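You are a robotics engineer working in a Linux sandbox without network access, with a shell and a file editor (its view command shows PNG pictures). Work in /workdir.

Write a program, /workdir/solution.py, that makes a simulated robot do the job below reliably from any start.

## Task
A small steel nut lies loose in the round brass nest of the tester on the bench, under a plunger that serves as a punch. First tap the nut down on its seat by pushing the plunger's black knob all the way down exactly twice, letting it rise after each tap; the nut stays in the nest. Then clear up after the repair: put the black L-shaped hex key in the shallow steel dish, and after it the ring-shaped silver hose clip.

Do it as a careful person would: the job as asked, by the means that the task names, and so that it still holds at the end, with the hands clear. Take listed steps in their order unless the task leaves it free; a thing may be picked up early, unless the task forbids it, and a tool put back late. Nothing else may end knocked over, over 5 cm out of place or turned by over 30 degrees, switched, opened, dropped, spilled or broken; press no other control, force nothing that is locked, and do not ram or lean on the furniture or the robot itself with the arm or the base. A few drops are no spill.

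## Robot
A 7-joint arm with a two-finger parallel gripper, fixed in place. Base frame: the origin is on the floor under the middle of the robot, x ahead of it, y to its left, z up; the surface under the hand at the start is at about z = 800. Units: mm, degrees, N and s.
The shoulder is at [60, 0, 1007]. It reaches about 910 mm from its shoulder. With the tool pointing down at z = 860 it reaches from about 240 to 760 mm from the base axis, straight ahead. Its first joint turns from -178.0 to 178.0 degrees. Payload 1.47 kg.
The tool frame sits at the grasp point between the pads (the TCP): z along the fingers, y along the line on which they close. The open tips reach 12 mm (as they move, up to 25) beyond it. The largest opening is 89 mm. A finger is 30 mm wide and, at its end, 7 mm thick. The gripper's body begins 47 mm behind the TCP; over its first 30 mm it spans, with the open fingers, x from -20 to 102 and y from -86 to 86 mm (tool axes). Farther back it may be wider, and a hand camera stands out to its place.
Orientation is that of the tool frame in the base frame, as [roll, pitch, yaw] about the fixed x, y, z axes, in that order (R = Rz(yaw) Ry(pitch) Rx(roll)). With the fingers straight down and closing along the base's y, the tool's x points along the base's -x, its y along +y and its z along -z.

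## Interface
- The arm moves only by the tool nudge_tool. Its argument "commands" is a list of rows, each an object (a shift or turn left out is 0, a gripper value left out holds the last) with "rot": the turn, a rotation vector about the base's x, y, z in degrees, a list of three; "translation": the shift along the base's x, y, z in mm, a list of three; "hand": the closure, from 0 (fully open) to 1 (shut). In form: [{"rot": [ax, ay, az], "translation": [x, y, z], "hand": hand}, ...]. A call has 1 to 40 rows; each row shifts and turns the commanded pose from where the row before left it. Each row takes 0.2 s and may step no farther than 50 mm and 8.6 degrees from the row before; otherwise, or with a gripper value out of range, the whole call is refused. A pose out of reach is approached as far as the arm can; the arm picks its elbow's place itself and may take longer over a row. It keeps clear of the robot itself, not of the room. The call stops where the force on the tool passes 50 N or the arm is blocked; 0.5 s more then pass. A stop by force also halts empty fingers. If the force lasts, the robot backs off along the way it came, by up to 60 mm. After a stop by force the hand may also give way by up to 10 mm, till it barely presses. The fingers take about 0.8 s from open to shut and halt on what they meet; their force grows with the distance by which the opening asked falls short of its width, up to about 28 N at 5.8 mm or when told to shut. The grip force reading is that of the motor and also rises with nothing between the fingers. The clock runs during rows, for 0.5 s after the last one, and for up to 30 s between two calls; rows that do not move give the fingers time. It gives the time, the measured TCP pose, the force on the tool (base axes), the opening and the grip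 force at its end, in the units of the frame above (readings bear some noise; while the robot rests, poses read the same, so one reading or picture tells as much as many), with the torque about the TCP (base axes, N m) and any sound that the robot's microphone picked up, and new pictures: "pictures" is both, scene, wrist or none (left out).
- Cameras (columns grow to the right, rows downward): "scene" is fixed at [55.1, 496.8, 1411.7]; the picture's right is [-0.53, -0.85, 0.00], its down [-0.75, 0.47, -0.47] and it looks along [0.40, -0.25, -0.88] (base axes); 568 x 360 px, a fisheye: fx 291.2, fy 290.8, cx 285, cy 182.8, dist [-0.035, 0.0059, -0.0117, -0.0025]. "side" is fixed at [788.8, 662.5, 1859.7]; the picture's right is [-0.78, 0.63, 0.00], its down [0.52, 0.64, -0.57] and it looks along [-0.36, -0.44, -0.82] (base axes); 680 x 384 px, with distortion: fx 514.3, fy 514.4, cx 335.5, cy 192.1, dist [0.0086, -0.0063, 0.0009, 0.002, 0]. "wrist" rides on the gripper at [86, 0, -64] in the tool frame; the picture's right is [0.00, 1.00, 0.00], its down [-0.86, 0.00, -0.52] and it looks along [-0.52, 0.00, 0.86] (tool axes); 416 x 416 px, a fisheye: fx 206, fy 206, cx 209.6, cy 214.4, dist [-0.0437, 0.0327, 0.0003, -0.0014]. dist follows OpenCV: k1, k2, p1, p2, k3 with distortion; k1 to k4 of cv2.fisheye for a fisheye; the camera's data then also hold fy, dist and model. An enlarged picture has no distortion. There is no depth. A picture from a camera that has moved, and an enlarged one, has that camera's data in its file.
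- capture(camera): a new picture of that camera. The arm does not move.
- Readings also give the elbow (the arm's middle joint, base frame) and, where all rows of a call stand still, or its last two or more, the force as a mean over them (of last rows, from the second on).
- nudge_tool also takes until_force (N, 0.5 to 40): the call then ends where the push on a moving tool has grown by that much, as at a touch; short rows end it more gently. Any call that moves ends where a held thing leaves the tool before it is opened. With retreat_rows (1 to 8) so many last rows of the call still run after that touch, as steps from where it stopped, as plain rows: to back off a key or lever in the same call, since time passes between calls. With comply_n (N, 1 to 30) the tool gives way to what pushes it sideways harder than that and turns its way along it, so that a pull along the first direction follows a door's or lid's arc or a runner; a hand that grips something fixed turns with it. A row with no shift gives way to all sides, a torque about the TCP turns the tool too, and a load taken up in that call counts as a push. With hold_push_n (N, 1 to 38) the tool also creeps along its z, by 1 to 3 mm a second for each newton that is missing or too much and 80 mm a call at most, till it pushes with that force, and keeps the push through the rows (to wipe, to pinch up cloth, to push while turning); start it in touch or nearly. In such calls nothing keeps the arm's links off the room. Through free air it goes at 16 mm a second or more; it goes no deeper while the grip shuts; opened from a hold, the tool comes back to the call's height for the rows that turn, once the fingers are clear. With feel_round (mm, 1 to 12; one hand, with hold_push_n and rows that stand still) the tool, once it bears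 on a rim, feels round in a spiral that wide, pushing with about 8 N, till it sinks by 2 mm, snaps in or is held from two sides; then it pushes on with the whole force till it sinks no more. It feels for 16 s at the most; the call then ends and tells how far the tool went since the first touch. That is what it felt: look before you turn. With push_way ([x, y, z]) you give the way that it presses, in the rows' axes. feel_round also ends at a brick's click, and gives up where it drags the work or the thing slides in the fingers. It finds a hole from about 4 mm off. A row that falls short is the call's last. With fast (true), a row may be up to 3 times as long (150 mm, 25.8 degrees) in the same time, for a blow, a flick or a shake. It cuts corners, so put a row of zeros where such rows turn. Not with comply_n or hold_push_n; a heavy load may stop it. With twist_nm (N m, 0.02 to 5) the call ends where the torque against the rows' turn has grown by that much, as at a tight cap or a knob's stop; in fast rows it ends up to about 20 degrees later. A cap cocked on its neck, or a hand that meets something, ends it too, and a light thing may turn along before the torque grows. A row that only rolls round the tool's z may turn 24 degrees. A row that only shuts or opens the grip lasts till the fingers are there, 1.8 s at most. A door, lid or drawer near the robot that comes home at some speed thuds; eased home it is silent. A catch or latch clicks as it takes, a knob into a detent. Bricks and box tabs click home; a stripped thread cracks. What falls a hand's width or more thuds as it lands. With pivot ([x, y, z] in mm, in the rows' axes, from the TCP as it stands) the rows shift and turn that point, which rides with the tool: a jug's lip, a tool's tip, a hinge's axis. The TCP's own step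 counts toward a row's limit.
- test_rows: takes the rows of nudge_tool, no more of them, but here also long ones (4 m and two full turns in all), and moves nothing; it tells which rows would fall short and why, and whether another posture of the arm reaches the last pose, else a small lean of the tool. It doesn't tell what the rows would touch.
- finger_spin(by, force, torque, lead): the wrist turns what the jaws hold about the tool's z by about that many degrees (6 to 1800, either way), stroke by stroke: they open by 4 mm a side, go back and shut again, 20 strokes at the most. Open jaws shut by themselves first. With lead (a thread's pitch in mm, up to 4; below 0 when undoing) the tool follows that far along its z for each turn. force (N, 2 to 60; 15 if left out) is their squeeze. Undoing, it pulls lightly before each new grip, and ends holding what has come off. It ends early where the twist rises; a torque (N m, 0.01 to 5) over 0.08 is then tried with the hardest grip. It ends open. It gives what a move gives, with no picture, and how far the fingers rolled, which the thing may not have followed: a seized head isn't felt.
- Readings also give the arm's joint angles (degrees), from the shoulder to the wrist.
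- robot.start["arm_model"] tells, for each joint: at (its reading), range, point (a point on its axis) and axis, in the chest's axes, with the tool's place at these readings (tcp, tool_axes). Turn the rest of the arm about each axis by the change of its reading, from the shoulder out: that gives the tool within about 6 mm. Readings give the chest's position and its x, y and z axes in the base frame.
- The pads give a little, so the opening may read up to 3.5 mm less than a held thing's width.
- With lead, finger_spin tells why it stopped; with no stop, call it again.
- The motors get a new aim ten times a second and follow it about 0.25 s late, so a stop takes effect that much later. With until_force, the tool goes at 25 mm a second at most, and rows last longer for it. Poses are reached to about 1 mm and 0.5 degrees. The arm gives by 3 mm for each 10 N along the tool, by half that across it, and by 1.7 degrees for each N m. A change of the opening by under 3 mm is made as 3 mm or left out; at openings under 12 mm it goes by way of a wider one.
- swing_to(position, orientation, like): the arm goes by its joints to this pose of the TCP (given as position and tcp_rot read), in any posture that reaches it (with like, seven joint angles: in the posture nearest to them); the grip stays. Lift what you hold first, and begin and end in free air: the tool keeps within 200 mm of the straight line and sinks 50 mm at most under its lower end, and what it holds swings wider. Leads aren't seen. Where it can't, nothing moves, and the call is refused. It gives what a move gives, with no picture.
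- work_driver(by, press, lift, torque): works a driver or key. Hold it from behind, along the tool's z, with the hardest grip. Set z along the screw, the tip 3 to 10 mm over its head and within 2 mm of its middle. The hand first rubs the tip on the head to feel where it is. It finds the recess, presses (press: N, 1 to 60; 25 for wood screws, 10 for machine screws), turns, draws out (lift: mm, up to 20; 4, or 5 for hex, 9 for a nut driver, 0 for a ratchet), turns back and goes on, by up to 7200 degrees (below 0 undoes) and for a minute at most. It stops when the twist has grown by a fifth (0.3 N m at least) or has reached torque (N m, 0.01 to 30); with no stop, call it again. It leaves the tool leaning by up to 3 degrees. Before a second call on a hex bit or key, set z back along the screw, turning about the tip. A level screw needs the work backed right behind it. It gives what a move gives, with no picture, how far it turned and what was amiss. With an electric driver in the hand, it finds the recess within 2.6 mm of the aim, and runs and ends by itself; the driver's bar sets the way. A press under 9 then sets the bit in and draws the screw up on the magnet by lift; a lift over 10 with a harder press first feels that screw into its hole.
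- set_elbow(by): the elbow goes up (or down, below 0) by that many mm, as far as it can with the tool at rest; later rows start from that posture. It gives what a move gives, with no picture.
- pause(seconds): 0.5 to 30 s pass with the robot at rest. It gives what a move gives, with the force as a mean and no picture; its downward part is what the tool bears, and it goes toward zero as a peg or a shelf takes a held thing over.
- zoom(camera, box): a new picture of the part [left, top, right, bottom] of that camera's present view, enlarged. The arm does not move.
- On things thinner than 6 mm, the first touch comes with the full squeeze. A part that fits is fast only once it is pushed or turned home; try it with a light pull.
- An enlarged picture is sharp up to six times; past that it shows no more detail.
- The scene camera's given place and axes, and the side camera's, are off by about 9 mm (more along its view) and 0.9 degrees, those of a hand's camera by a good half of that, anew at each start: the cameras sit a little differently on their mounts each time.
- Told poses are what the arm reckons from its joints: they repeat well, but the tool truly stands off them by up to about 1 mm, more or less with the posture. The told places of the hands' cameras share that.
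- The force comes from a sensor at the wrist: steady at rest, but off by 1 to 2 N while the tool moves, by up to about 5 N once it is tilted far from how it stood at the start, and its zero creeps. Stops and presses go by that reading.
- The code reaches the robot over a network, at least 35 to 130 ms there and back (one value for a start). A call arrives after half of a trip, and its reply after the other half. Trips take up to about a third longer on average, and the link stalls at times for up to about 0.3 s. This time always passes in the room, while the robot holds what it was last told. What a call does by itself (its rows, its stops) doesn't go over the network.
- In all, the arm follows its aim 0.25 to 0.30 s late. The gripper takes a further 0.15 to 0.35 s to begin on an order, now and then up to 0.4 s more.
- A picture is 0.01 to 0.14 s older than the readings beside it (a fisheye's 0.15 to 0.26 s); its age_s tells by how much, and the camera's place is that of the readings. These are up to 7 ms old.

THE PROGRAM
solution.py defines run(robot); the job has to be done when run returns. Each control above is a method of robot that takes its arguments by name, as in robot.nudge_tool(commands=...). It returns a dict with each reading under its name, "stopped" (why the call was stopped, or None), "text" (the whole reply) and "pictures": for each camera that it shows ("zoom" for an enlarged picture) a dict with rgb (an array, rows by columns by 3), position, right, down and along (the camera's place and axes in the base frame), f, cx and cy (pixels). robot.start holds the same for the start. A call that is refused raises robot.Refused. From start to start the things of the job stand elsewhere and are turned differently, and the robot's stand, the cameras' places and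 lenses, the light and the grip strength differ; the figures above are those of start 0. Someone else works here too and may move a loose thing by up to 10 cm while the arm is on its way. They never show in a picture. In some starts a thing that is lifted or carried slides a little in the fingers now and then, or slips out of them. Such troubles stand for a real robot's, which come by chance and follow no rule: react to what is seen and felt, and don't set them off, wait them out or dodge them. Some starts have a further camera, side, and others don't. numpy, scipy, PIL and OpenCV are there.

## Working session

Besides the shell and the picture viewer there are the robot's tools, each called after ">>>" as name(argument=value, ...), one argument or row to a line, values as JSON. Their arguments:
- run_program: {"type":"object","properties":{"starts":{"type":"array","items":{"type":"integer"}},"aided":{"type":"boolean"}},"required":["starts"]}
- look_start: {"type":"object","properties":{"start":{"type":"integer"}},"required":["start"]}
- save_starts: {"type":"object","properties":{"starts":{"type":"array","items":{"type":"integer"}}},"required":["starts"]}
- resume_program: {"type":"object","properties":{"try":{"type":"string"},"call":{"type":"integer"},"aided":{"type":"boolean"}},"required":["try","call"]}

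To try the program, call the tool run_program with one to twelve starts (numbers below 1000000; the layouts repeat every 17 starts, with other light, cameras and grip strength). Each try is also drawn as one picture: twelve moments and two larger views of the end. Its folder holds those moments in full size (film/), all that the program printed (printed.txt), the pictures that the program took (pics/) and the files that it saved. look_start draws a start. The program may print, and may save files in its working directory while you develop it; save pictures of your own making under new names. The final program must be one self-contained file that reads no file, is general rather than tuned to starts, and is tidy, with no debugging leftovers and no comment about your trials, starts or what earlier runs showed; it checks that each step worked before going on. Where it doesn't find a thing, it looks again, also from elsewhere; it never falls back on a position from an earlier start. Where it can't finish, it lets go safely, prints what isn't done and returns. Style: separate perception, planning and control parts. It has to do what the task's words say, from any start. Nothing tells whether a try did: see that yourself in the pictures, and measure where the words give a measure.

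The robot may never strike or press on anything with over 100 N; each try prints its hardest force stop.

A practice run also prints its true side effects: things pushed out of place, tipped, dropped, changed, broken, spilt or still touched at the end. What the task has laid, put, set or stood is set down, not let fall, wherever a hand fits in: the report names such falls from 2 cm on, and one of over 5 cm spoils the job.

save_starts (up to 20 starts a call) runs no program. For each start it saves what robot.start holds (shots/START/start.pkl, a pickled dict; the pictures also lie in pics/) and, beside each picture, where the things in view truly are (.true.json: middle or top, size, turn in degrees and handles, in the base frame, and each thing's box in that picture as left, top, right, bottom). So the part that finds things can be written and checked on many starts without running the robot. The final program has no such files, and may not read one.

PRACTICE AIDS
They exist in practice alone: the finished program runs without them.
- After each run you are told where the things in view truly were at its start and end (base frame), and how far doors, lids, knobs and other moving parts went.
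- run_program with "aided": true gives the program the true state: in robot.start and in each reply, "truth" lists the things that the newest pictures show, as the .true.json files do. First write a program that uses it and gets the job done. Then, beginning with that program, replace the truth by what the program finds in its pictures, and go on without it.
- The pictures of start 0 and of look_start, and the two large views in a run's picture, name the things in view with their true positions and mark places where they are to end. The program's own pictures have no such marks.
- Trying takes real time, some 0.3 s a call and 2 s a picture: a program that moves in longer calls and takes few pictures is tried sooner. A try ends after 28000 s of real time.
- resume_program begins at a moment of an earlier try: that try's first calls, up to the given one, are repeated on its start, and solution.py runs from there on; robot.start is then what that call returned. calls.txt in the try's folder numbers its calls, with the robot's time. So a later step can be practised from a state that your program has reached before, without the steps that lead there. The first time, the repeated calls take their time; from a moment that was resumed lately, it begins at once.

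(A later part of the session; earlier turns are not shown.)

>>> run_program(
  starts=[0],
  aided=true,
)

```text
start 0: the program ran to its end; ended at 84 s after 78 calls; force stops 0; side effects: none; picture: runs/002_start0/film.png
truly, at the start (base frame, mm): tester plunger middle [728.0, 318.0, 1006.0], slid to -0.0 (shut 0.0, open 62.0); hex key middle [420.0, 279.0, 802.0], turned 175.0 degrees; steel parts dish middle [235.0, 340.0, 821.0], turned -148.0 degrees; hose clip middle [459.0, 158.0, 806.0], turned -100.0 degrees
truly, at the end (base frame, mm): tester plunger middle [728.0, 318.0, 1006.0], slid to -0.0 (shut 0.0, open 62.0); hex key middle [420.0, 279.0, 802.0], turned 175.0 degrees; steel parts dish middle [235.0, 340.0, 821.0], turned -148.0 degrees; hose clip middle [459.0, 158.0, 806.0], turned -100.0 degrees; sponge middle [551.0, 340.0, 816.0]; moulded cap middle [633.0, 209.0, 811.0], turned -45.0 degrees; moulded cap middle [693.0, 149.0, 811.0], turned -5.0 degrees
truly, parts that move: tester plunger slides from 0 (shut) to 62 (open) mm: -0 at the start, -0 to 62 on the way, -0 at the end; tester reset button slides from 0 (shut) to 4 (open) mm: -0 at the start, -0 to -0 on the way, -0 at the end; tester power switch turns from 0 (shut) to 90 (open) degrees: 0 at the start, 0 to 0 on the way, 0 at the end; tester air valve turns from 0 (shut) to 90 (open) degrees: 0 at the start, 0 to 0 on the way, 0 at the end; kitchen scale tare button slides from 0 (shut) to 2 (open) mm: -0 at the start, -0 to -0 on the way, -0 at the end
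one [43.4, -12.3, -7.4, 154.4, -2.4, 37.9, 8.1]
go [330 200 805] 62.2 [330.8, 200.3, 823.4] [-180.0, 0.1, 30.1] [-0.1, 0.1, -0.1] 44.8 stopped in row 8: the force on the tool changed by as much as was asked; the commanded pose now lies on the row's line, as far along as the tool got [43.4, -10.3, -7.3, 154.9, -2.2, 35.5, 8.0]
[0.2, 0.2, -0.2]
go [330 200 835] 64.0 [329.2, 198.7, 834.7] [-179.9, 0.1, 30.1] [0.0, 0.2, -0.3] 44.8 None [43.2, -12.6, -7.1, 154.7, -2.4, 38.0, 8.1]
hand 0.7 65.2 26.7 0.1 [-0.2, 0.1, -0.3] [329.7, 199.7, 835.2]
go [330 200 835] 66.0 [329.6, 199.7, 835.2] [-179.9, 0.1, 30.1] [-0.1, 0.0, -0.4] 26.7 None [43.3, -12.6, -7.1, 154.5, -2.4, 38.1, 8.2]
go [330 200 805] 68.2 [330.2, 200.3, 824.9] [-180.0, 0.1, 30.1] [0.0, 0.2, 0.2] 26.7 stopped in row 8: the force on the tool changed by as much as was asked; the commanded pose now lies on the row's line, as far along as the tool got [43.3, -10.7, -7.0, 154.9, -2.1, 35.8, 8.0]
[0.4, 0.1, -0.2]
go [330 200 835] 70.0 [329.3, 199.5, 834.7] [-179.9, 0.1, 30.1] [0.0, -0.1, -0.3] 26.7 None [43.1, -12.6, -6.9, 154.6, -2.3, 38.0, 8.1]
hand 0.85 71.6 12.7 0.1 [0.0, 0.0, -0.3] [329.3, 199.4, 834.9]
go [330 200 835] 72.4 [329.7, 200.2, 834.9] [-179.9, 0.1, 30.1] [0.1, 0.1, -0.4] 12.7 None [43.1, -12.4, -6.8, 154.4, -2.3, 38.0, 8.1]
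go [330 200 805] 74.5 [330.8, 200.4, 825.1] [-179.9, 0.1, 30.1] [-0.1, 0.0, 0.1] 12.7 stopped in row 7: the force on the tool changed by as much as was asked; the commanded pose now lies on the row's line, as far along as the tool got [43.1, -10.6, -6.9, 154.8, -2.0, 35.8, 7.9]
[0.0, 0.1, -0.3]
go [330 200 835] 76.4 [329.9, 199.6, 834.7] [-179.9, 0.1, 30.0] [0.2, 0.0, -0.6] 12.7 None [42.9, -12.5, -6.7, 154.5, -2.2, 38.0, 8.1]
hand 1 77.6 0.0 22.4 [0.0, 0.0, -0.3] [329.8, 200.0, 834.9]
go [330 200 835] 78.4 [329.8, 200.0, 834.9] [-179.9, 0.1, 30.1] [-0.1, 0.2, -0.3] 0.0 None [42.9, -12.5, -6.7, 154.5, -2.2, 38.0, 8.1]
go [330 200 805] 80.4 [329.9, 200.1, 824.1] [-179.9, 0.1, 30.1] [0.0, 0.0, 0.3] 0.0 stopped in row 8: the force on the tool changed by as much as was asked; the commanded pose now lies on the row's line, as far along as the tool got [42.9, -10.6, -6.6, 154.9, -2.0, 35.6, 7.9]
[0.0, -0.1, -0.1]
go [330 200 835] 82.3 [330.0, 198.9, 835.3] [-179.9, 0.1, 30.1] [0.1, -0.1, -0.3] 0.0 None [42.7, -12.6, -6.6, 154.5, -2.2, 38.1, 7.9]
go [330 200 960] 83.8 [329.8, 201.1, 959.9] [-179.9, 0.0, 30.1] [-0.1, -0.1, -0.8] 0.0 None [41.7, -25.8, -4.6, 142.9, -2.2, 62.9, 8.5]
```

```bash
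cd /workdir; ls runs/002_start0 runs/002_start0/pics; sed 's/the force on the tool changed.*got/TOUCH/' runs/002_start0/printed.txt | cut -c1-700 | head -110 | grep -v "^chest\|^elbow"
```

```text
runs/002_start0:
calls.txt
film
film.png
log.pkl
pics
printed.txt
solution.py

runs/002_start0/pics:
000_scene.json
000_scene.png
000_side.json
000_side.png
000_wrist.json
000_wrist.png
001_zoom.json
001_zoom.png
003_wrist.json
003_wrist.png
006_wrist.json
006_wrist.png
007_zoom.json
007_zoom.png
010_wrist.json
010_wrist.png
038_side.json
038_side.png
044_wrist.json
044_wrist.png
045_zoom.json
045_zoom.png
047_wrist.json
047_wrist.png
048_zoom.json
048_zoom.png
051_wrist.json
051_wrist.png
052_zoom.json
052_zoom.png
090_wrist.json
090_wrist.png
{'tester plunger': {'name': 'tester plunger', 'centre': [728.0, 318.0, 1006.0], 'handles': [[728.0, 318.0, 1088.0]], 'moves': 'slides', 'axis': [0.0, 0.0, -1.0], 'now': -0.0, 'shut_open': [0.0, 62.0]}, 'hex key': {'name': 'hex key', 'centre': [420.0, 279.0, 802.0], 'size': [95.0, 36.0, 5.0], 'yaw': 175.0, 'tilt': 0, 'foot_top_z': [800.0, 805.0], 'handles': [[431.0, 293.0, 802.0]]}, 'steel parts dish': {'name': 'steel parts dish', 'centre': [235.0, 340.0, 821.0], 'size': [150.0, 146.0, 42.0], 'yaw': -148.0, 'tilt': 0, 'foot_top_z': [800.0, 842.0]}, 'hose clip': {'name': 'hose clip', 'centre': [459.0, 158.0, 806.0], 'size': [42.0, 49.0, 12.0], 'yaw': -100.0, 'tilt': 0, 'foot_top_z': [800.0, 81
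1.68 times; it has an f, cx and cy of its own {'position': array([  96.1,  347. , 1381. ]), 'right': array([ 3.0e-04,  1.0e+00, -1.5e-03]), 'down': array([8.56e-01, 5.00e-04, 5.17e-01]), 'along': array([ 0.517 , -0.0015, -0.856 ]), 'f': 347.0, 'cx': 211.8, 'cy': 223.8, 'age_s': 0.228} (416, 416, 3) ['stopped', 'text', '1.68 times; it has an f, cx and cy of its own', 'truth', 'pictures']
time_s: 3.1
position: [421.7, 172.0, 1250.0]
tcp_rot: [-179.8, -31.2, 25.5]
wrist_force: [0.3, 0.2, 0.2]
ft_torque: [-0.03, 0.06, 0.02]
grip_width: 88.8
grasp_force: 0.0
joint angles: [41.4, -33.5, -9.7, 111.8, -8.9, 70.3, 6.9]
go [ 673.8  292.2 1178. ] 6.3 [672.2, 292.2, 1178.8] [179.7, -44.9, 25.5] [0.3, 0.6, 0.6] 88.8 None [39.5, 9.6, -15.2, 91.4, 3.9, 34.4, -2.2]
hand 1 9.2 0.0 23.2 [0.4, 0.5, 0.5] [673.1, 291.4, 1177.9]
go [ 721.7  315.  1133. ] 10.4 [722.1, 315.2, 1132.5] [179.7, -44.8, 25.5] [0.4, 0.4, 0.1] 0.0 None [36.6, 21.5, -13.6, 82.9, 8.3, 31.4, -4.7]
go [ 721.7  315.  1103. ] 12.4 [721.4, 315.2, 1111.3] [179.6, -44.9, 25.5] [0.3, 0.5, 1.9] 0.0 stopped in row 1: TOUCH [38.9, 21.9, -16.0, 86.2, 10.6, 28.0, -6.4]
time_s: 12.4
position: [721.4, 315.2, 1111.3]
tcp_rot: [179.6, -44.9, 25.5]
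wrist_force: [0.3, 0.5, 1.9]
ft_torque: [-0.06, 0.1, 0.01]
grip_width: 0.0
grasp_force: 21.8
joint angles: [38.9, 21.9, -16.0, 86.2, 10.6, 28.0, -6.4]
joints allow a turn about the tool's z of: [200.0, -200.0]
stopped in row 1: TOUCH
go [ 721.4  315.2 1107.3] 13.2 [721.3, 315.1, 1107.3] [179.7, -45.0, 25.5] [0.7, 0.8, 2.3] 0.0 None [38.8, 21.9, -15.9, 86.8, 10.7, 27.3, -6.5]
go [ 721.3  315.1 1103.3] 14.0 [721.3, 315.1, 1103.2] [179.7, -45.0, 25.5] [0.8, 0.8, 2.4] 0.0 None [38.8, 22.0, -15.8, 87.3, 10.8, 26.6, -6.6]
go [ 721.3  315.1 1099.2] 14.8 [721.3, 315.1, 1099.4] [179.7, -45.0, 25.5] [1.1, 0.8, 2.8] 0.0 None [38.7, 22.1, -15.7, 87.9, 10.9, 26.0, -6.7]
go [ 721.3  315.1 1095.4] 15.6 [721.4, 315.2, 1095.8] [179.7, -45.0, 25.5] [0.6, 0.9, 3.1] 0.0 None [38.7, 22.2, -15.6, 88.3, 11.0, 25.4, -6.8]
go [ 721.4  315.2 1091.8] 16.4 [721.4, 315.2, 1091.8] [179.7, -45.1, 25.5] [0.8, 0.8, 3.5] 0.0 None [38.6, 22.2, -15.5, 88.9, 11.1, 24.7, -6.9]
go [ 721.4  315.2 1087.8] 17.2 [721.3, 315.0, 1087.9] [179.7, -45.1, 25.5] [1.3, 0.9, 3.7] 0.0 None [38.6, 22.3, -15.3, 89.4, 11.3, 24.2, -7.0]
go [ 721.3  315.  1083.9] 18.1 [721.3, 315.0, 1084.8] [179.7, -45.1, 25.5] [1.0, 0.8, 3.8] 0.0 None [38.5, 22.4, -15.2, 89.8, 11.4, 23.6, -7.1]
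go [ 721.3  315.  1080.8] 18.9 [721.4, 315.1, 1080.9] [179.7, -45.2, 25.5] [0.5, 0.5, 3.9] 0.0 None [38.5, 22.5, -15.1, 90.3, 11.5, 23.0, -7.2]
go [ 721.4  315.1 1076.9] 19.7 [721.3, 315.1, 1077.2] [179.7, -45.2, 25.5] [0.6, 0.4, 4.4] 0.0 None [38.4, 22.7, -15.0, 90.7, 11.6, 22.4, -7.4]
go [ 721.3  315.1 1073.2] 20.5 [721.2, 315.1, 1072.9] [179.7, -45.2, 25.5] [1.3, 0.5, 4.7] 0.0 None [38.3, 22.8, -14.8, 91.2, 11.7, 21.8, -7.5]
go [ 721.2  315.1 1068.9] 21.3 [721.3, 315.0, 1070.2] [179.7, -45.2, 25.5] [0.8, 0.1, 4.9] 0.0 None [38.3, 22.9, -14.7, 91.5, 11.8, 21.3, -7.6]
go [ 721.3  315.  1066.2] 22.1 [721.3, 315.1, 1066.2] [179.6, -45.2, 25.6] [0.5, 0.2, 5.2] 0.0 None [38.2, 23.1, -14.6, 91.9, 11.9, 20.7, -7.7]
go [ 721.3  315.1 1062.2] 22.9 [721.2, 315.1, 1062.3] [179.6, -45.2, 25.6] [0.6, 0.5, 5.2] 0.0 None [38.1, 23.2, -14.4, 92.3, 12.1, 20.1, -7.9]
go [ 721.2  315.1 1058.3] 23.7 [721.5, 315.0, 1058.5] [179.6, -45.3, 25.6] [0.4, 0.2, 5.7] 0.0 None [38.0, 23.4, -14.2, 92.8, 12.2, 19.5, -8.0]
go [ 721.5  315.  1054.5] 24.5 [721.3, 315.0, 1054.0] [179.6, -45.3, 25.6] [0.8, 0.7, 5.7] 0.0 None [37.9, 23.6, -14.1, 93.2, 12.4, 18.9, -8.2]
go [ 721.3  315.  1050. ] 25.3 [721.1, 315.0, 1053.3] [179.6, -45.4, 25.6] [-0.4, 0.3, 8.0] 0.0 None [37.8, 23.6, -13.9, 93.4, 12.4, 18.5, -8.3]
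go [ 721.1  315.  1049.3] 26.1 [721.0, 314.9, 1053.2] [179.7, -45.8, 25.5] [-1.9, -0.4, 11.6] 0.0 None [37.8, 23.5, -13.8, 93.8, 12.6, 17.8, -8.4]
go [ 721.   314.9 1049.2] 26.9 [720.9, 314.9, 1053.1] [179.7, -45.9, 25.5] [-4.8, -2.0, 15.2] 0.0 None [37.8, 23.5, -13.8, 93.9, 12.6, 17.5, -8.3]
go [ 720.9  314.9 1049.1] 27.7 [720.8, 314.8, 1053.1] [179.7, -46.2, 25.5] [-5.6, -2.3, 18.9] 0.0 None [37.7, 23.5, -13.7, 94.2, 12.7, 17.0, -8.5]
go [ 720.8  314.8 1049.1] 28.5 [720.7, 314.7, 1053.0] [179.8, -46.6, 25.4] [-6.5, -2.6, 22.4] 0.0 None [37.6, 23.4, -13.5, 94.5, 12.8, 16.4, -8.6]
go [ 720.7  314.7 1049. ] 29.3 [720.6, 314.5, 1053.1] [179.8, -46.9, 25.4] [-7.9, -3.1, 25.5] 0.0 None [37.5, 23.3, -13.4, 94.8, 12.9, 15.9, -8.7]
go [ 720.6  314.5 1049.1] 30.1 [720.5, 314.5, 1053.1] [179.8, -47.2, 25.4] [-8.8, -3.6, 29.0] 0.0 None [37.5, 23.3, -13.2, 95.1, 13.0, 15.3, -8.8]
time_s: 30.1
position: [720.5, 314.5, 1053.1]
tcp_rot: [179.8, -47.2, 25.4]
wrist_force: [-8.8, -3.6, 29.0]
ft_torque: [-0.09, 0.15, 0.0]
grip_width: 0.0
grasp_force: 21.4
joint angles: [37.5, 23.3, -13.2, 95.1, 13.0, 15.3, -8.8]
joints allow a turn about the tool's z of: [210.0, -210.0]
go [ 721.7  315.  1158. ] 32.2 [723.1, 315.2, 1127.2] [179.6, -44.9, 25.5] [0.5, 0.4, 0.3] 0.0 None [37.7, 21.9, -15.0, 83.3, 9.4, 30.7, -5.5]
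hand 0 34.0 88.8 0.0 [0.5, 0.4, 0.4] [723.1, 316.5, 1128.0]
go [ 421.2  171.9 1150. ] 36.4 [420.9, 171.5, 1149.1] [-179.9, -0.2, 25.5] [-0.4, 0.2, -0.8] 88.8 None [40.2, -13.7, -12.3, 101.0, -2.8, 92.2, 2.6]
go [420. 279. 960.] 38.2 [420.6, 278.8, 959.7] [-180.0, 0.5, 37.8] [0.2, 0.1, 0.1] 88.8 None [43.9, -1.7, -6.1, 120.0, -0.2, 62.2, 0.1]
go [459. 158. 960.] 39.8 [459.2, 157.9, 960.8] [-179.9, -0.3, 21.5] [0.4, 0.2, -0.5] 88.8 None [35.1, -7.5, -13.1, 126.1, -1.8, 61.0, 1.5]
go [235. 340. 960.] 42.2 [234.3, 339.9, 959.7] [179.7, 0.1, 62.9] [0.2, 0.3, -0.3] 88.8 None [58.7, -16.3, 4.0, 134.9, 1.0, 61.4, -0.8]
go [330 200 960] 44.0 [330.8, 199.3, 960.0] [-180.0, 0.2, 30.0] [-0.3, -0.3, -0.2] 88.8 None [44.7, -25.8, -7.5, 142.7, -3.7, 63.2, 9.6]
hand 0 44.8 88.8 0.1 [0.1, 0.0, -0.3] [330.7, 200.2, 959.9]
go [330 200 835] 46.2 [329.8, 200.0, 835.3] [-180.0, 0.3, 30.1] [0.2, 0.2, -0.2] 88.8 None [44.1, -12.4, -7.9, 154.2, -2.6, 38.4, 8.4]
go [330 200 805] 49.6 [329.8, 199.5, 811.9] [-180.0, 0.1, 30.1] [-0.1, 0.4, 0.1] 88.8 stopped in row 14: TOUCH [44.1, -8.5, -7.9, 155.5, -2.1, 33.1, 7.9]
[0.2, 0.3, -0.2]
go [330 200 835] 51.5 [329.2, 199.6, 835.1] [-179.9, 0.1, 30.1] [0.1, 0.1, 0.0] 88.8 None [43.7, -12.6, -7.5, 154.6, -2.5, 38.1, 8.3]
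hand 0.3 52.9 62.1 0.2 [0.1, 0.2, -0.4] [329.4, 199.7, 835.1]
go [330 200 835] 53.7 [330.7, 200.1, 835.0] [-179.9, 0.1, 30.1] [0.2, 0.0, -0.3] 62.1 None [43.7, -12.3, -7.6, 154.2, -2.5, 38.1, 8.2]
go [330 200 805] 56.2 [330.1, 200.2, 820.4] [-180.0, 0.1, 30.1] [-0.3, -0.1, 0.2] 62.1 stopped in row 10: TOUCH [43.7, -9.9, -7.5, 155.0, -2.2, 34.9, 8.1]
[-0.1, -0.1, -0.2]
go [330 200 835] 58.0 [329.6, 199.9, 835.4] [-179.9, 0.1, 30.1] [0.3, -0.1, -0.3] 62.1 None [43.5, -12.6, -7.3, 154.4, -2.4, 38.1, 8.2]
hand 0.5 59.2 44.8 0.0 [0.2, 0.0, -0.5] [329.6, 200.0, 835.5]
go [330 200 835] 60.1 [330.7, 199.4, 834.7] [-179.9, 0.1, 30.1] [0.3, -0.1, -0.4] 44.8 None [43.4, -12.3, -7.4, 154.4, -2.4, 37.9, 8.1]
go [330 200 805] 62.2 [330.8, 200.3, 823.4] [-180.0, 0.1, 30.1] [-0.1, 0.1, -0.1] 44.8 stopped in row 8: TOUCH [43.4, -10.3, -7.3, 154.9, -2.2, 35.5, 8.0]
[0.2, 0.2, -0.2]
go [330 200 835] 64.0 [329.2, 198.7, 834.7] [-179.9, 0.1, 30.1] [0.0, 0.2, -0.3] 44.8 None [43.2, -12.6, -7.1, 154.7, -2.4, 38.0, 8.1]
hand 0.7 65.2 26.7 0.1 [-0.2, 0.1, -0.3] [329.7, 199.7, 835.2]
go [330 200 835] 66.0 [329.6, 199.7, 835.2] [-179.9, 0.1, 30.1] [-0.1, 0.0, -0.4] 26.7 None [43.3, -12.6, -7.1, 154.5, -2.4, 38.1, 8.2]
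go [330 200 805] 68.2 [330.2, 200.3, 824.9] [-180.0, 0.1, 30.1] [0.0, 0.2, 0.2] 26.7 stopped in row 8: TOUCH [43.3, -10.7, -7.0, 154.9, -2.1, 35.8, 8.0]
[0.4, 0.1, -0.2]
go [330 200 835] 70.0 [329.3, 199.5, 834.7] [-179.9, 0.1, 30.1] [0.0, -0.1, -0.3] 26.7 None [43.1, -12.6, -6.9, 154.6, -2.3, 38.0, 8.1]
hand 0.85 71.6 12.7 0.1 [0.0, 0.0, -0.3] [329.3, 199.4, 834.9]
go [330 200 835] 72.4 [329.7, 200.2, 834.9] [-179.9, 0.1, 30.1] [0.1, 0.1, -0.4] 12.7 None [43.1, -12.4, -6.8, 154.4, -2.3, 38.0, 8.1]
go [330 200 805] 74.5 [330.8, 200.4, 825.1] [-179.9, 0.1, 30.1] [-0.1, 0.0, 0.1] 12.7 stopped in row 7: TOUCH [43.1, -10.6, -6.9, 154.8, -2.0, 35.8, 7.9]
[0.0, 0.1, -0.3]
go [330 200 835] 76.4 [329.9, 199.6, 834.7] [-179.9, 0.1, 30.0] [0.2, 0.0, -0.6] 12.7 None [42.9, -12.5, -6.7, 154.5, -2.2, 38.0, 8.1]
hand 1 77.6 0.0 22.4 [0.0, 0.0, -0.3] [329.8, 200.0, 834.9]
go [330 200 835] 78.4 [329.8, 200.0, 834.9] [-179.9, 0.1, 30.1] [-0.1, 0.2, -0.3] 0.0 None [42.9, -12.5, -6.7, 154.5, -2.2, 38.0, 8.1]
go [330 200 805] 80.4 [329.9, 200.1, 824.1] [-179.9, 0.1, 30.1] [0.0, 0.0, 0.3] 0.0 stopped in row 8: TOUCH [42.9, -10.6, -6.6, 154.9, -2.0, 35.6, 7.9]
[0.0, -0.1, -0.1]
go [330 200 835] 82.3 [330.0, 198.9, 835.3] [-179.9, 0.1, 30.1] [0.1, -0.1, -0.3] 0.0 None [42.7, -12.6, -6.6, 154.5, -2.2, 38.1, 7.9]
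go [330 200 960] 83.8 [329.8, 201.1, 959.9] [-179.9, 0.0, 30.1] [-0.1, -0.1, -0.8] 0.0 None [41.7, -25.8, -4.6, 142.9, -2.2, 62.9, 8.5]
```

```bash
cd /workdir; cat > mont.py <<'EOF'
import sys,cv2,numpy as np
def mont(ims,out,n=4,size=416,labels=None):
    T=[]
    for k,im in enumerate(ims):
        if im.ndim==2: im=np.dstack([im]*3)
        s=size/max(im.shape[:2]); im=cv2.resize(im,(int(im.shape[1]*s),int(im.shape[0]*s)),interpolation=cv2.INTER_AREA if s<1 else cv2.INTER_CUBIC)
        t=np.zeros((size,size,3),np.uint8); t[:im.shape[0],:im.shape[1]]=im
        if labels: cv2.putText(t,str(labels[k]),(3,14),0,0.45,(0,255,255),1)
        T.append(t)
    while len(T)%n: T.append(T[0]*0)
    cv2.imwrite(out,np.vstack([np.hstack(T[k:k+n]) for k in range(0,len(T),n)]))
if __name__=='__main__':
    fs=sys.argv[3:]
    mont([cv2.imread(f) for f in fs],'/workdir/v/m.jpg',int(sys.argv[1]),int(sys.argv[2]),[f.split('/')[-1] for f in fs])
EOF
python3 mont.py 4 416 $(ls runs/002_start0/pics/*.png | grep -v "000_\|038"); cat runs/002_start0/pics/04[45]*.json; python3 -c "
import pickle
L=pickle.load(open('runs/002_start0/log.pkl','rb'))
for t,o in L:
    if t.endswith('z') or t=='sv': print(t,o['text'],list(o))
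"
```

```text
{"position": [488.9, 331.4, 1022.3], "right": [0.6128, -0.7902, 0.0012], "down": [-0.673, -0.5211, 0.5249], "along": [-0.4141, -0.3225, -0.8511], "f": 206.0, "cx": 209.6, "cy": 214.4, "fy": 206.0, "dist": [-0.0437, 0.0327, 0.0003, -0.0014], "model": "fisheye", "age_s": 0.242}{"position": [488.8, 331.3, 1022.5], "right": [0.6127, -0.7903, 0.0009], "down": [-0.6734, -0.5215, 0.524], "along": [-0.4136, -0.3218, -0.8517], "f": 431.1, "cx": 212.5, "cy": 329.9, "age_s": 0.245}sv taken ['stopped', 'text', 'taken', 'truth', 'pictures']
kz 1.68 times; it has an f, cx and cy of its own ['stopped', 'text', '1.68 times; it has an f, cx and cy of its own', 'truth', 'pictures']
hex keyz 2.09 times; it has an f, cx and cy of its own ['stopped', 'text', '2.09 times; it has an f, cx and cy of its own', 'truth', 'pictures']
hose clipz 2.09 times; it has an f, cx and cy of its own ['stopped', 'text', '2.09 times; it has an f, cx and cy of its own', 'truth', 'pictures']
steel parts dishz 2.09 times; it has an f, cx and cy of its own ['stopped', 'text', '2.09 times; it has an f, cx and cy of its own', 'truth', 'pictures']
```

View /workdir/v/m.jpg

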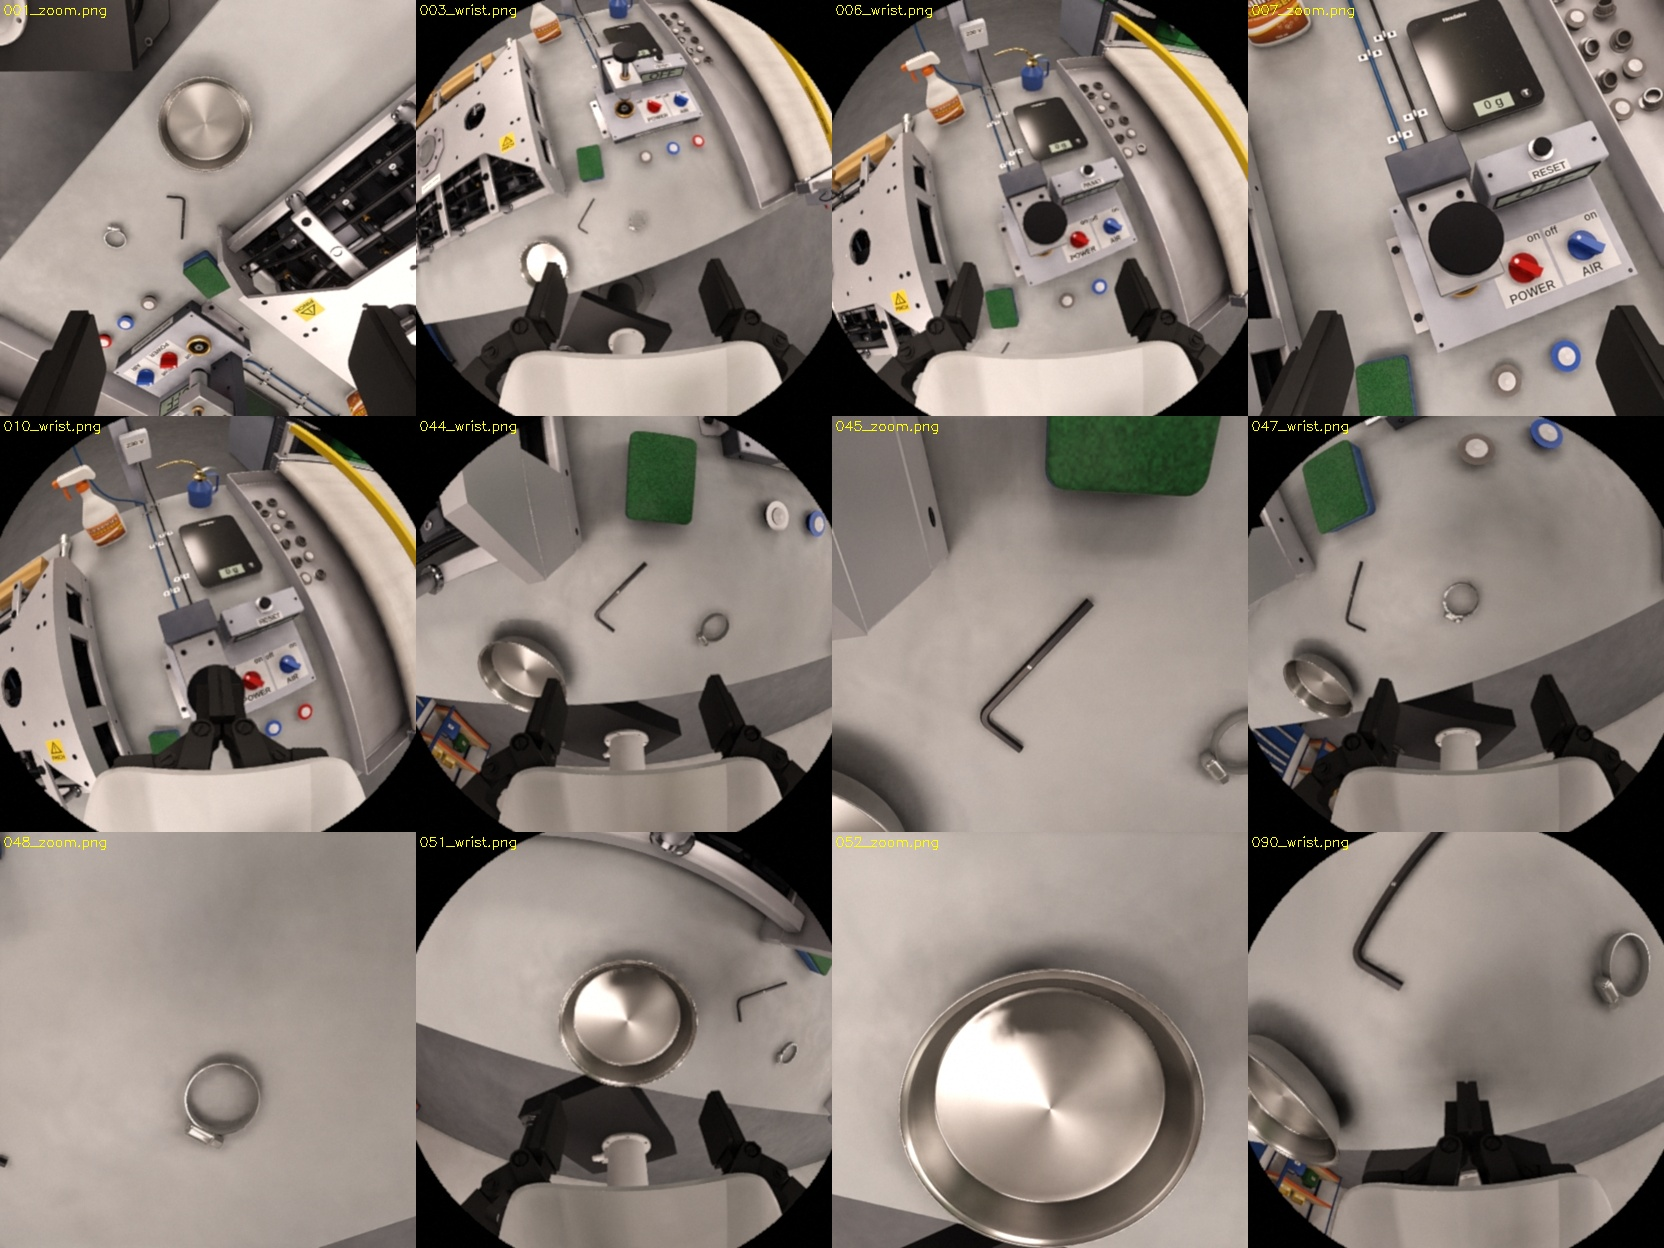

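```bash
cd /workdir; cat > solution.py <<'EOF'
import numpy as np, pickle
from scipy.spatial.transform import Rotation as Rot
def Rm(rpy): return Rot.from_euler('xyz',rpy,degrees=True).as_matrix()
def rpy(R): return Rot.from_matrix(R).as_euler('xyz',degrees=True).tolist()
def down(yaw,tilt=0): return Rm([0,0,yaw])@Rm([0,-tilt,0])@Rm([180,0,0])
def U(a): return np.array([np.cos(np.radians(a)),np.sin(np.radians(a)),0])
wrap=lambda a:(a+180)%360-180
LOG=[]; T={}
def proj(c,P):
    d=np.asarray(P,float)-c['position'];x,y,z=d@c['right'],d@c['down'],d@c['along']
    r=np.hypot(x,y)+1e-9;t=np.arctan2(r,z);k=c['dist'];t=t*(1+k[0]*t**2+k[1]*t**4+k[2]*t**6+k[3]*t**8)
    return c['cx']+c['f']*t*x/r,c['cy']+c['fy']*t*y/r
class A:
    def __init__(s,r):
        s.r=r; s.s=r.start; s.up(r.start,'start'); s.sync()
        c=r.start['pictures']['wrist']; s.c=dict(c); s.c['position']=s.R.T@(c['position']-s.p)
        for k in ('right','down','along'): s.c[k]=s.R.T@c[k]
    def sync(s): s.p=np.array(s.s['position']); s.R=Rm(s.s['tcp_rot'])
    def up(s,o,tag=''):
        if 'position' in o: s.s=o
        tr=o.get('truth') or []
        if isinstance(tr,dict): tr=tr['things']
        if o.get('pictures'):
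            for t in tr: T[t['name']]=t
            LOG.append(dict(tag=tag,pic=o['pictures'].get('zoom') or o['pictures'].get('wrist'),state={k:v for k,v in s.s.items() if k not in('pictures','truth')},truth=dict(T)))
        return o
    def cap(s,tag): s.up(s.r.capture(camera='wrist'),tag)
    def zoom(s,P,rad,tag):
        Q=np.array([np.array(P)+rad*U(a) for a in range(0,360,30)])
        u,v=proj(s.c,(Q-s.s['position'])@Rm(s.s['tcp_rot']))
        h=min(max(np.ptp(u),np.ptp(v))/2,150);cu=np.clip((u.max()+u.min())/2,h,415-h);cv=np.clip((v.max()+v.min())/2,h,415-h)
        s.up(s.r.zoom(camera='wrist',box=[int(cu-h),int(cv-h),int(cu+h),int(cv+h)]),tag)
    def go(s,p,R=None,hand=None,step=40,v=False,**k):
        R=s.R if R is None else R; p=np.array(p,float)
        d=p-s.p; w=Rot.from_matrix(R@s.R.T).as_rotvec(degrees=True)
        n=int(min(38,max(1,np.ceil(np.linalg.norm(d)/step),np.ceil(np.linalg.norm(w)/8))))
        row={'translation':(d/n).tolist(),'rot':(w/n).tolist()}
        if hand is not None: row['hand']=hand
        o=s.up(s.r.nudge_tool(commands=[row]*n+[{}],**k))
        s.p,s.R=p,R
        if v or o['stopped'] or np.linalg.norm(p-o['position'])>3: print('go',np.round(p,1),o['time_s'],o['position'],o['tcp_rot'],o['wrist_force'],o['grip_width'],(o['stopped'] or '')[:140],o['joint angles'],[ (k,o[k]) for k in o if 'sound' in k or 'heard' in k])
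        if not o['stopped'] and np.linalg.norm(p-o['position'])>3: print(o['text'][-400:])
        if o['stopped']: s.sync()
        return o
    def hand(s,w):
        o=s.up(s.r.nudge_tool(commands=[{'hand':float(np.clip(1-w/89,0,1))}]));print('hand',w,o['time_s'],o['grip_width'],o['grasp_force'],o['wrist_force'],o['position'])
def run(robot):
    a=A(robot)
    try: job(a,robot)
    finally: pickle.dump(LOG,open('log.pkl','wb'))
def job(a,robot):
    az=lambda p: np.degrees(np.arctan2(p[1],p[0]-60))
    S=np.array([60,0,0.])
    a.up(robot.swing_to(position=(S+U(35)*430+[0,0,1270]).tolist(),orientation=rpy(down(35,45)),like=[35,-20,0,100,0,50,0]));a.sync()
    for z in (35,0,-35):
        a.go(S+U(z)*430+[0,0,1270],down(z,45),v=True);a.cap('ksurvey')
    k=np.array(T['tester plunger']['handles'][0]); A0=az(k); u=U(A0)
    a.go(k+[0,0,100]-u*110,down(A0,45));a.zoom(k,70,'knob0')
    a.go(k+[0,0,70]-u*40,down(A0,45));a.zoom(k,50,'knob1')
    a.hand(0)
    a.go(k+[0,0,45]-u*7)
    for i in range(2):
        a.go(k+[0,0,-50]-u*7,until_force=12,step=4,v=True)
        a.go(k+[0,0,45]-u*7,step=10,v=True)
    a.go(k+[0,0,100]-u*110,hand=0)
    for z in (-40,0,40,80):
        a.go(S+U(z)*340+[0,0,1180],down(z));a.cap('survey');a.zoom(S+U(z)*380+[0,0,800],250,'surveyz')
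    for n in ['hex key','hose clip']:
      for attempt in range(3):
        c=np.array(T[n]['centre']);y=T[n]['yaw']
        a.go([c[0],c[1],1000],down(az(c)));a.zoom(c,120,n+' first')
        for rep in range(3):
            c=np.array(T[n]['centre']);y=T[n]['yaw']
            g=c+U(y)*5-U(y+90)*15.5 if n=='hex key' else c
            if n=='hose clip': y+=90
            if abs(wrap(y-az(c)+30))>90: y+=180
            w=30 if n=='hex key' else 64
            a.go([g[0],g[1],1000 if rep==0 else 920],down(y),hand=1-w/89)
            a.go([g[0],g[1],920],v=True);a.zoom(c,80,n+' close');a.cap(n+' closefull')
            if np.linalg.norm(c-T[n]['centre'])<3: break
            print('MOVED',c,T[n])
        a.go([g[0],g[1],850])
        a.go([g[0],g[1],812],until_force=3,step=3)
        a.go(a.p+[0,0,1 if n=='hex key' else 5]);a.cap(n+' down')
        if np.linalg.norm(c-T[n]['centre'])>3: print('MOVED',c,T[n])
        a.hand(0);z0=a.p[2]
        a.go(a.p+[0,0,49],step=12,v=True);a.cap(n+' held');print(T[n])
        if a.s['grip_width']<1: a.go(a.p+[0,0,100],hand=0);continue
        d=np.array(T['steel parts dish']['centre'])
        off=Rm([0,0,az(d)-90-y])@(a.p-T[n]['centre'])
        if n=='hose clip': off+=U(T['hex key']['yaw']+90)*18
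        t=d+off;t[2]=a.p[2]
        a.go(t,down(az(d)-90),step=20,v=True);a.cap(n+' overdish');print(T[n],T['steel parts dish'])
        if a.s['grip_width']<1: a.go(a.p+[0,0,100],hand=0);a.cap('lost');continue
        t=np.array(T['steel parts dish']['centre'])+off;t[2]=a.p[2];a.go(t)
        a.go(t-[0,0,55],until_force=3,step=3,v=True)
        a.hand(a.s['grip_width']+12)
        a.go(a.p+[0,0,60],step=15);a.go([d[0],d[1],980]);a.zoom(d,110,n+' placed');print(T[n])
        break
    print(robot.test_rows(commands=[{'translation':(np.array([200,0,825])-a.p).tolist()},{'rot':[0,0,170]},{'rot':[0,0,170]}]))
EOF
```

```text
(no output)
```

>>> run_program(
  starts=[0,7],
  aided=true,
)

```text
start 0: the program ran to its end; ended at 115 s after 94 calls; force stops 0; side effects: none; picture: runs/003_start0/film.png
truly, at the start (base frame, mm): tester plunger middle [728.0, 318.0, 1006.0], slid to -0.0 (shut 0.0, open 62.0); hex key middle [420.0, 279.0, 802.0], turned 175.0 degrees; steel parts dish middle [235.0, 340.0, 821.0], turned -148.0 degrees; hose clip middle [459.0, 158.0, 806.0], turned -100.0 degrees
truly, at the end (base frame, mm): tester plunger middle [728.0, 318.0, 1006.0], slid to -0.0 (shut 0.0, open 62.0); hex key middle [351.0, 254.0, 802.0], turned 176.0 degrees; steel parts dish middle [235.0, 340.0, 821.0], turned -148.0 degrees; hose clip middle [234.0, 322.0, 820.0], turned -117.0 degrees; sponge middle [551.0, 340.0, 816.0]
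truly, parts that move: tester plunger slides from 0 (shut) to 62 (open) mm: -0 at the start, -0 to 58.8 on the way, -0 at the end; tester power switch turns from 0 (shut) to 90 (open) degrees: 0 at the start, 0 to 0 on the way, 0 at the end; tester reset button slides from 0 (shut) to 4 (open) mm: -0 at the start, -0 to -0 on the way, -0 at the end; tester air valve turns from 0 (shut) to 90 (open) degrees: 0 at the start, 0 to 0 on the way, 0 at the end
6.5, -1.5, 37.2, 32.6] []
hand 0 100.9 42.1 27.5 [0.1, -0.1, -0.2] [458.7, 158.3, 824.9]
go [459.  158.4 873.9] 102.7 [459.1, 158.2, 874.2] [-179.9, 0.0, -9.9] [0.2, -0.2, -0.3] 42.1  [12.6, -0.3, 8.9, 133.8, 0.2, 46.4, 31.3] []
{'name': 'hose clip', 'centre': [459.0, 158.0, 856.0], 'size': [42.0, 49.0, 12.0], 'yaw': -100.0, 'tilt': 1, 'foot_top_z': [849.0, 862.0]}
go [233.9 322.4 873.9] 106.4 [233.1, 322.6, 873.9] [-180.0, -0.1, -27.2] [0.0, 0.1, -0.4] 42.1  [29.0, -14.1, 32.8, 146.1, 10.3, 46.3, 81.1] []
{'name': 'hose clip', 'centre': [233.0, 322.0, 855.0], 'size': [42.0, 49.0, 12.0], 'yaw': -117.0, 'tilt': 1, 'foot_top_z': [849.0, 862.0]} {'name': 'steel parts dish', 'centre': [235.0, 340.0, 821.0], 'size': [150.0, 146.0, 42.0], 'yaw': -148.0, 'tilt': 0, 'foot_top_z': [800.0, 842.0]}
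go [233.9 322.4 818.9] 110.9 [233.5, 322.4, 838.9] [-180.0, -0.1, -27.2] [0.1, -0.1, 0.3] 42.1 stopped in row 14: the force on the tool changed by as much as was asked; the commanded pose now lies on the row's line, as far along as the [27.9, -8.6, 34.4, 148.3, 7.5, 39.1, 83.4] []
hand 54.1 112.1 54.0 0.1 [-0.1, 0.0, -0.3] [233.5, 322.3, 838.9]
{'name': 'hose clip', 'centre': [234.0, 322.0, 820.0], 'size': [42.0, 49.0, 12.0], 'yaw': -117.0, 'tilt': 0, 'foot_top_z': [814.0, 826.0]}
{'stopped': None, 'text': 'would fall short: row 1, 2, 3 (row 1: joint 2, 4 at its end (1 is at the shoulder); short by 20.0 mm and 0.0 degrees; another posture of the arm reaches the last pose)', 'would fall short': 'row 1, 2, 3 (row 1: joint 2, 4 at its end (1 is at the shoulder); short by 20.0 mm and 0.0 degrees; another posture of the arm reaches the last pose)', 'truth': [{'name': 'tester plunger', 'centre': [728.0, 318.0, 1006.0], 'handles': [[728.0, 318.0, 1088.0]], 'moves': 'slides', 'axis': [0.0, 0.0, -1.0], 'now': -0.0, 'shut_open': [0.0, 62.0]}, {'name': 'hex key', 'centre': [351.0, 254.0, 802.0], 'size': [95.0, 36.0, 5.0], 'yaw': 176.0, 'tilt': 0, 'foot_top_z': [800.0, 805.0], 'handles': [[361.0, 269.0, 802.0]]}, {'name': 'steel parts dish', 'centre': [235.0, 340.0, 821.0], 'size': [150.0, 146.0, 42.0], 'yaw': -148.0, 'tilt': 0, 'foot_top_z': [800.0, 842.0]}, {'name': 'hose clip', 'centre': [234.0, 322.0, 820.0], 'size': [42.0, 49.0, 12.0], 'yaw': -117.0, 'tilt': 0, 'foot_top_z': [814.0, 826.0]}, {'name': 'sponge', 'centre': [551.0, 340.0, 816.0], 'corners': [[571.0, 390.0, 803.0], [498.0, 338.0, 803.0], [532.0, 289.0, 817.0], [605.0, 341.0, 829.0]], 'top_z': 832.0}], 'pictures': {}}

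start 7: the program ran to its end; ended at 118 s after 94 calls; force stops 0; side effects: none; picture: runs/003_start7/film.png
truly, at the start (base frame, mm): tester plunger middle [640.0, -290.0, 1006.0], slid to -0.0 (shut 0.0, open 62.0); hex key middle [437.0, -212.0, 802.0], turned -91.0 degrees; steel parts dish middle [300.0, 128.0, 821.0], turned -33.0 degrees; hose clip middle [225.0, -91.0, 806.0], turned -160.0 degrees
truly, at the end (base frame, mm): tester plunger middle [640.0, -290.0, 1006.0], slid to -0.0 (shut 0.0, open 62.0); hex key middle [438.0, -211.0, 802.0], turned -90.0 degrees; steel parts dish middle [300.0, 128.0, 821.0], turned -33.0 degrees; hose clip middle [318.0, 128.0, 820.0], turned -152.0 degrees; sponge middle [530.0, -150.0, 816.0]
truly, parts that move: tester plunger slides from 0 (shut) to 62 (open) mm: -0 at the start, -0 to 59.2 on the way, -0 at the end; tester power switch turns from 0 (shut) to 90 (open) degrees: 0 at the start, 0 to 0 on the way, 0 at the end; tester reset button slides from 0 (shut) to 4 (open) mm: -0 at the start, -0 to -0 on the way, -0 at the end; tester air valve turns from 0 (shut) to 90 (open) degrees: 0 at the start, 0 to 0 on the way, 0 at the end; kitchen scale tare button slides from 0 (shut) to 2 (open) mm: -0 at the start, -0 to -0 on the way, -0 at the end
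, -0.5] 42.0  [-6.5, -65.2, -25.4, 174.9, -24.6, 69.7, 61.1] []
{'name': 'hose clip', 'centre': [225.0, -91.0, 855.0], 'size': [42.0, 49.0, 12.0], 'yaw': -160.0, 'tilt': 1, 'foot_top_z': [849.0, 862.0]}
go [318.  127.7 874.1] 109.3 [318.3, 128.7, 873.9] [179.8, 0.0, -62.3] [-0.6, -0.4, -0.6] 42.0  [26.7, -28.8, -0.2, 160.1, -0.2, 48.8, 88.9] []
{'name': 'hose clip', 'centre': [318.0, 129.0, 855.0], 'size': [42.0, 49.0, 12.0], 'yaw': -152.0, 'tilt': 1, 'foot_top_z': [849.0, 861.0]} {'name': 'steel parts dish', 'centre': [300.0, 128.0, 821.0], 'size': [150.0, 146.0, 42.0], 'yaw': -33.0, 'tilt': 0, 'foot_top_z': [800.0, 842.0]}
go [318.  127.7 819.1] 113.8 [318.6, 128.1, 839.0] [179.8, 0.0, -62.4] [-0.2, -0.2, 0.3] 42.0 stopped in row 14: the force on the tool changed by as much as was asked; the commanded pose now lies on the row's line, as far along as the [26.3, -23.2, 0.0, 162.9, 0.0, 40.5, 88.7] []
hand 54.0 115.1 54.0 0.0 [-0.4, -0.1, -0.3] [318.6, 128.1, 838.9]
{'name': 'hose clip', 'centre': [318.0, 128.0, 820.0], 'size': [42.0, 49.0, 12.0], 'yaw': -152.0, 'tilt': 0, 'foot_top_z': [814.0, 826.0]}
{'stopped': None, 'text': 'would fall short: row 1, 2, 3 (row 1: joint 2, 4 at its end (1 is at the shoulder); short by 11.0 mm and 0.0 degrees; no clear posture reaches the last pose from here; it does with the tool turned by [-12.0, 9.0, 0.0] degrees about the base axes)', 'would fall short': 'row 1, 2, 3 (row 1: joint 2, 4 at its end (1 is at the shoulder); short by 11.0 mm and 0.0 degrees; no clear posture reaches the last pose from here; it does with the tool turned by [-12.0, 9.0, 0.0] degrees about the base axes)', 'truth': [{'name': 'tester plunger', 'centre': [640.0, -290.0, 1006.0], 'handles': [[640.0, -290.0, 1088.0]], 'moves': 'slides', 'axis': [0.0, 0.0, -1.0],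 'now': -0.0, 'shut_open': [0.0, 62.0]}, {'name': 'hex key', 'centre': [438.0, -211.0, 802.0], 'size': [95.0, 36.0, 5.0], 'yaw': -90.0, 'tilt': 0, 'foot_top_z': [800.0, 805.0], 'handles': [[423.0, -201.0, 802.0]]}, {'name': 'steel parts dish', 'centre': [300.0, 128.0, 821.0], 'size': [150.0, 146.0, 42.0], 'yaw': -33.0, 'tilt': 0, 'foot_top_z': [800.0, 842.0]}, {'name': 'hose clip', 'centre': [318.0, 128.0, 820.0], 'size': [42.0, 49.0, 12.0], 'yaw': -152.0, 'tilt': 0, 'foot_top_z': [814.0, 826.0]}, {'name': 'sponge', 'centre': [530.0, -150.0, 816.0], 'corners': [[579.0, -128.0, 803.0], [491.0, -113.0, 803.0], [481.0, -172.0, 817.0], [569.0, -187.0, 829.0]], 'top_z': 832.0}], 'pictures': {}}
```

```bash
cd /workdir; sed 's/the force on the tool changed.*as the/TOUCH/' runs/003_start0/printed.txt | cut -c1-260 | sed -n 4,24p; echo;  sed 's/the force on the tool changed.*as the/TOUCH/' runs/003_start7/printed.txt | cut -c1-200 | sed -n 9,15p; cat > util.py <<'EOF'
import pickle,glob,numpy as np,cv2
from mont import mont
def load(d): return pickle.load(open(f'/workdir/runs/{d}/log.pkl','rb'))
def show(E,n=4,size=416): mont([e['pic']['rgb'][:,:,::-1] for e in E],'/workdir/v/m.jpg',n,size,[e['tag'] for e in E])
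EOF
python3 -c "
from util import *
L=load('003_start0');print([e['tag'] for e in L]);show(L[15:19]+L[-4:])"
```

```text
hand 0 15.7 0.0 23.0 [0.3, 0.5, 0.5] [691.1, 301.2, 1158.1]
go [ 721.7  315.  1038. ] 22.5 [720.6, 315.0, 1056.3] [179.8, -46.3, 26.0] [0.1, 0.7, 5.2] 0.0 stopped in row 25: TOUCH [25.2, 22.5, 0.3, 94.5, 0.2, 16.7, -0.6] []
go [ 721.7  315.  1133. ] 24.9 [721.5, 314.7, 1129.9] [179.8, -46.1, 26.0] [0.4, 0.5, 0.5] 0.0  [25.0, 20.4, 0.5, 85.1, 0.1, 28.4, -0.5] []
.9
position: [721.5, 314.7, 1129.9]
tcp_rot: [179.8, -46.1, 26.0]
wrist_force: [0.4, 0.5, 0.5]
ft_torque: [-0.07, 0.1, 0.0]
grip_width: 0.0
grasp_force: 22.6
joint angles: [25.0, 20.4, 0.5, 85.1, 0.1, 28.4, -0.5]
elbow: [197.1, 64.2, 1262.7]
joints allow a turn about the tool's z of: [200.0, -200.0]
chest position: [0.0, -0.0, 1006.9]
chest axes: [[1.0, 0.0, 0.0], [0.0, 1.0, 0.0], [0.0, 0.0, 1.0]]
go [ 721.7  315.  1038. ] 30.2 [721.6, 314.9, 1056.7] [-179.9, -46.7, 25.8] [0.0, 0.3, 5.4] 0.0 stopped in row 24: TOUCH [24.6, 22.6, 1.0, 94.5, 0.1, 16.2, -0.5] []
go [ 721.7  315.  1133. ] 32.6 [721.3, 315.0, 1128.4] [179.7, -46.0, 26.1] [0.3, 0.5, 0.5] 0.0  [24.7, 20.4, 0.9, 85.3, -0.3, 28.2, -0.3] []
position: [721.3, 315.0, 1128.4]
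tcp_rot: [179.7, -46.0, 26.1]
wrist_force: [0.3, 0.5, 0.5]
ft_torque: [-0.07, 0.1, -0.01]

wrist_force: [-0.1, 0.0, -0.2]
ft_torque: [0.01, -0.03, 0.01]
grip_width: 0.0
grasp_force: 21.0
joint angles: [3.8, 2.9, -30.8, 108.0, 3.0, 24.4, -1.5]
elbow: [120.9, -22.9, 1296.9]
joints allow a turn about the tool's z of: [180.0, -170.0]
['start', 'ksurvey', 'ksurvey', 'ksurvey', 'knob0', 'knob1', 'survey', 'surveyz', 'survey', 'surveyz', 'survey', 'surveyz', 'survey', 'surveyz', 'hex key first', 'hex key close', 'hex key closefull', 'hex key down', 'hex key held', 'hex key first', 'hex key close', 'hex key closefull', 'hex key down', 'hex key held', 'hex key first', 'hex key close', 'hex key closefull', 'hex key down', 'hex key held', 'hose clip first', 'hose clip close', 'hose clip closefull', 'hose clip down', 'hose clip held', 'hose clip overdish', 'hose clip placed']
```

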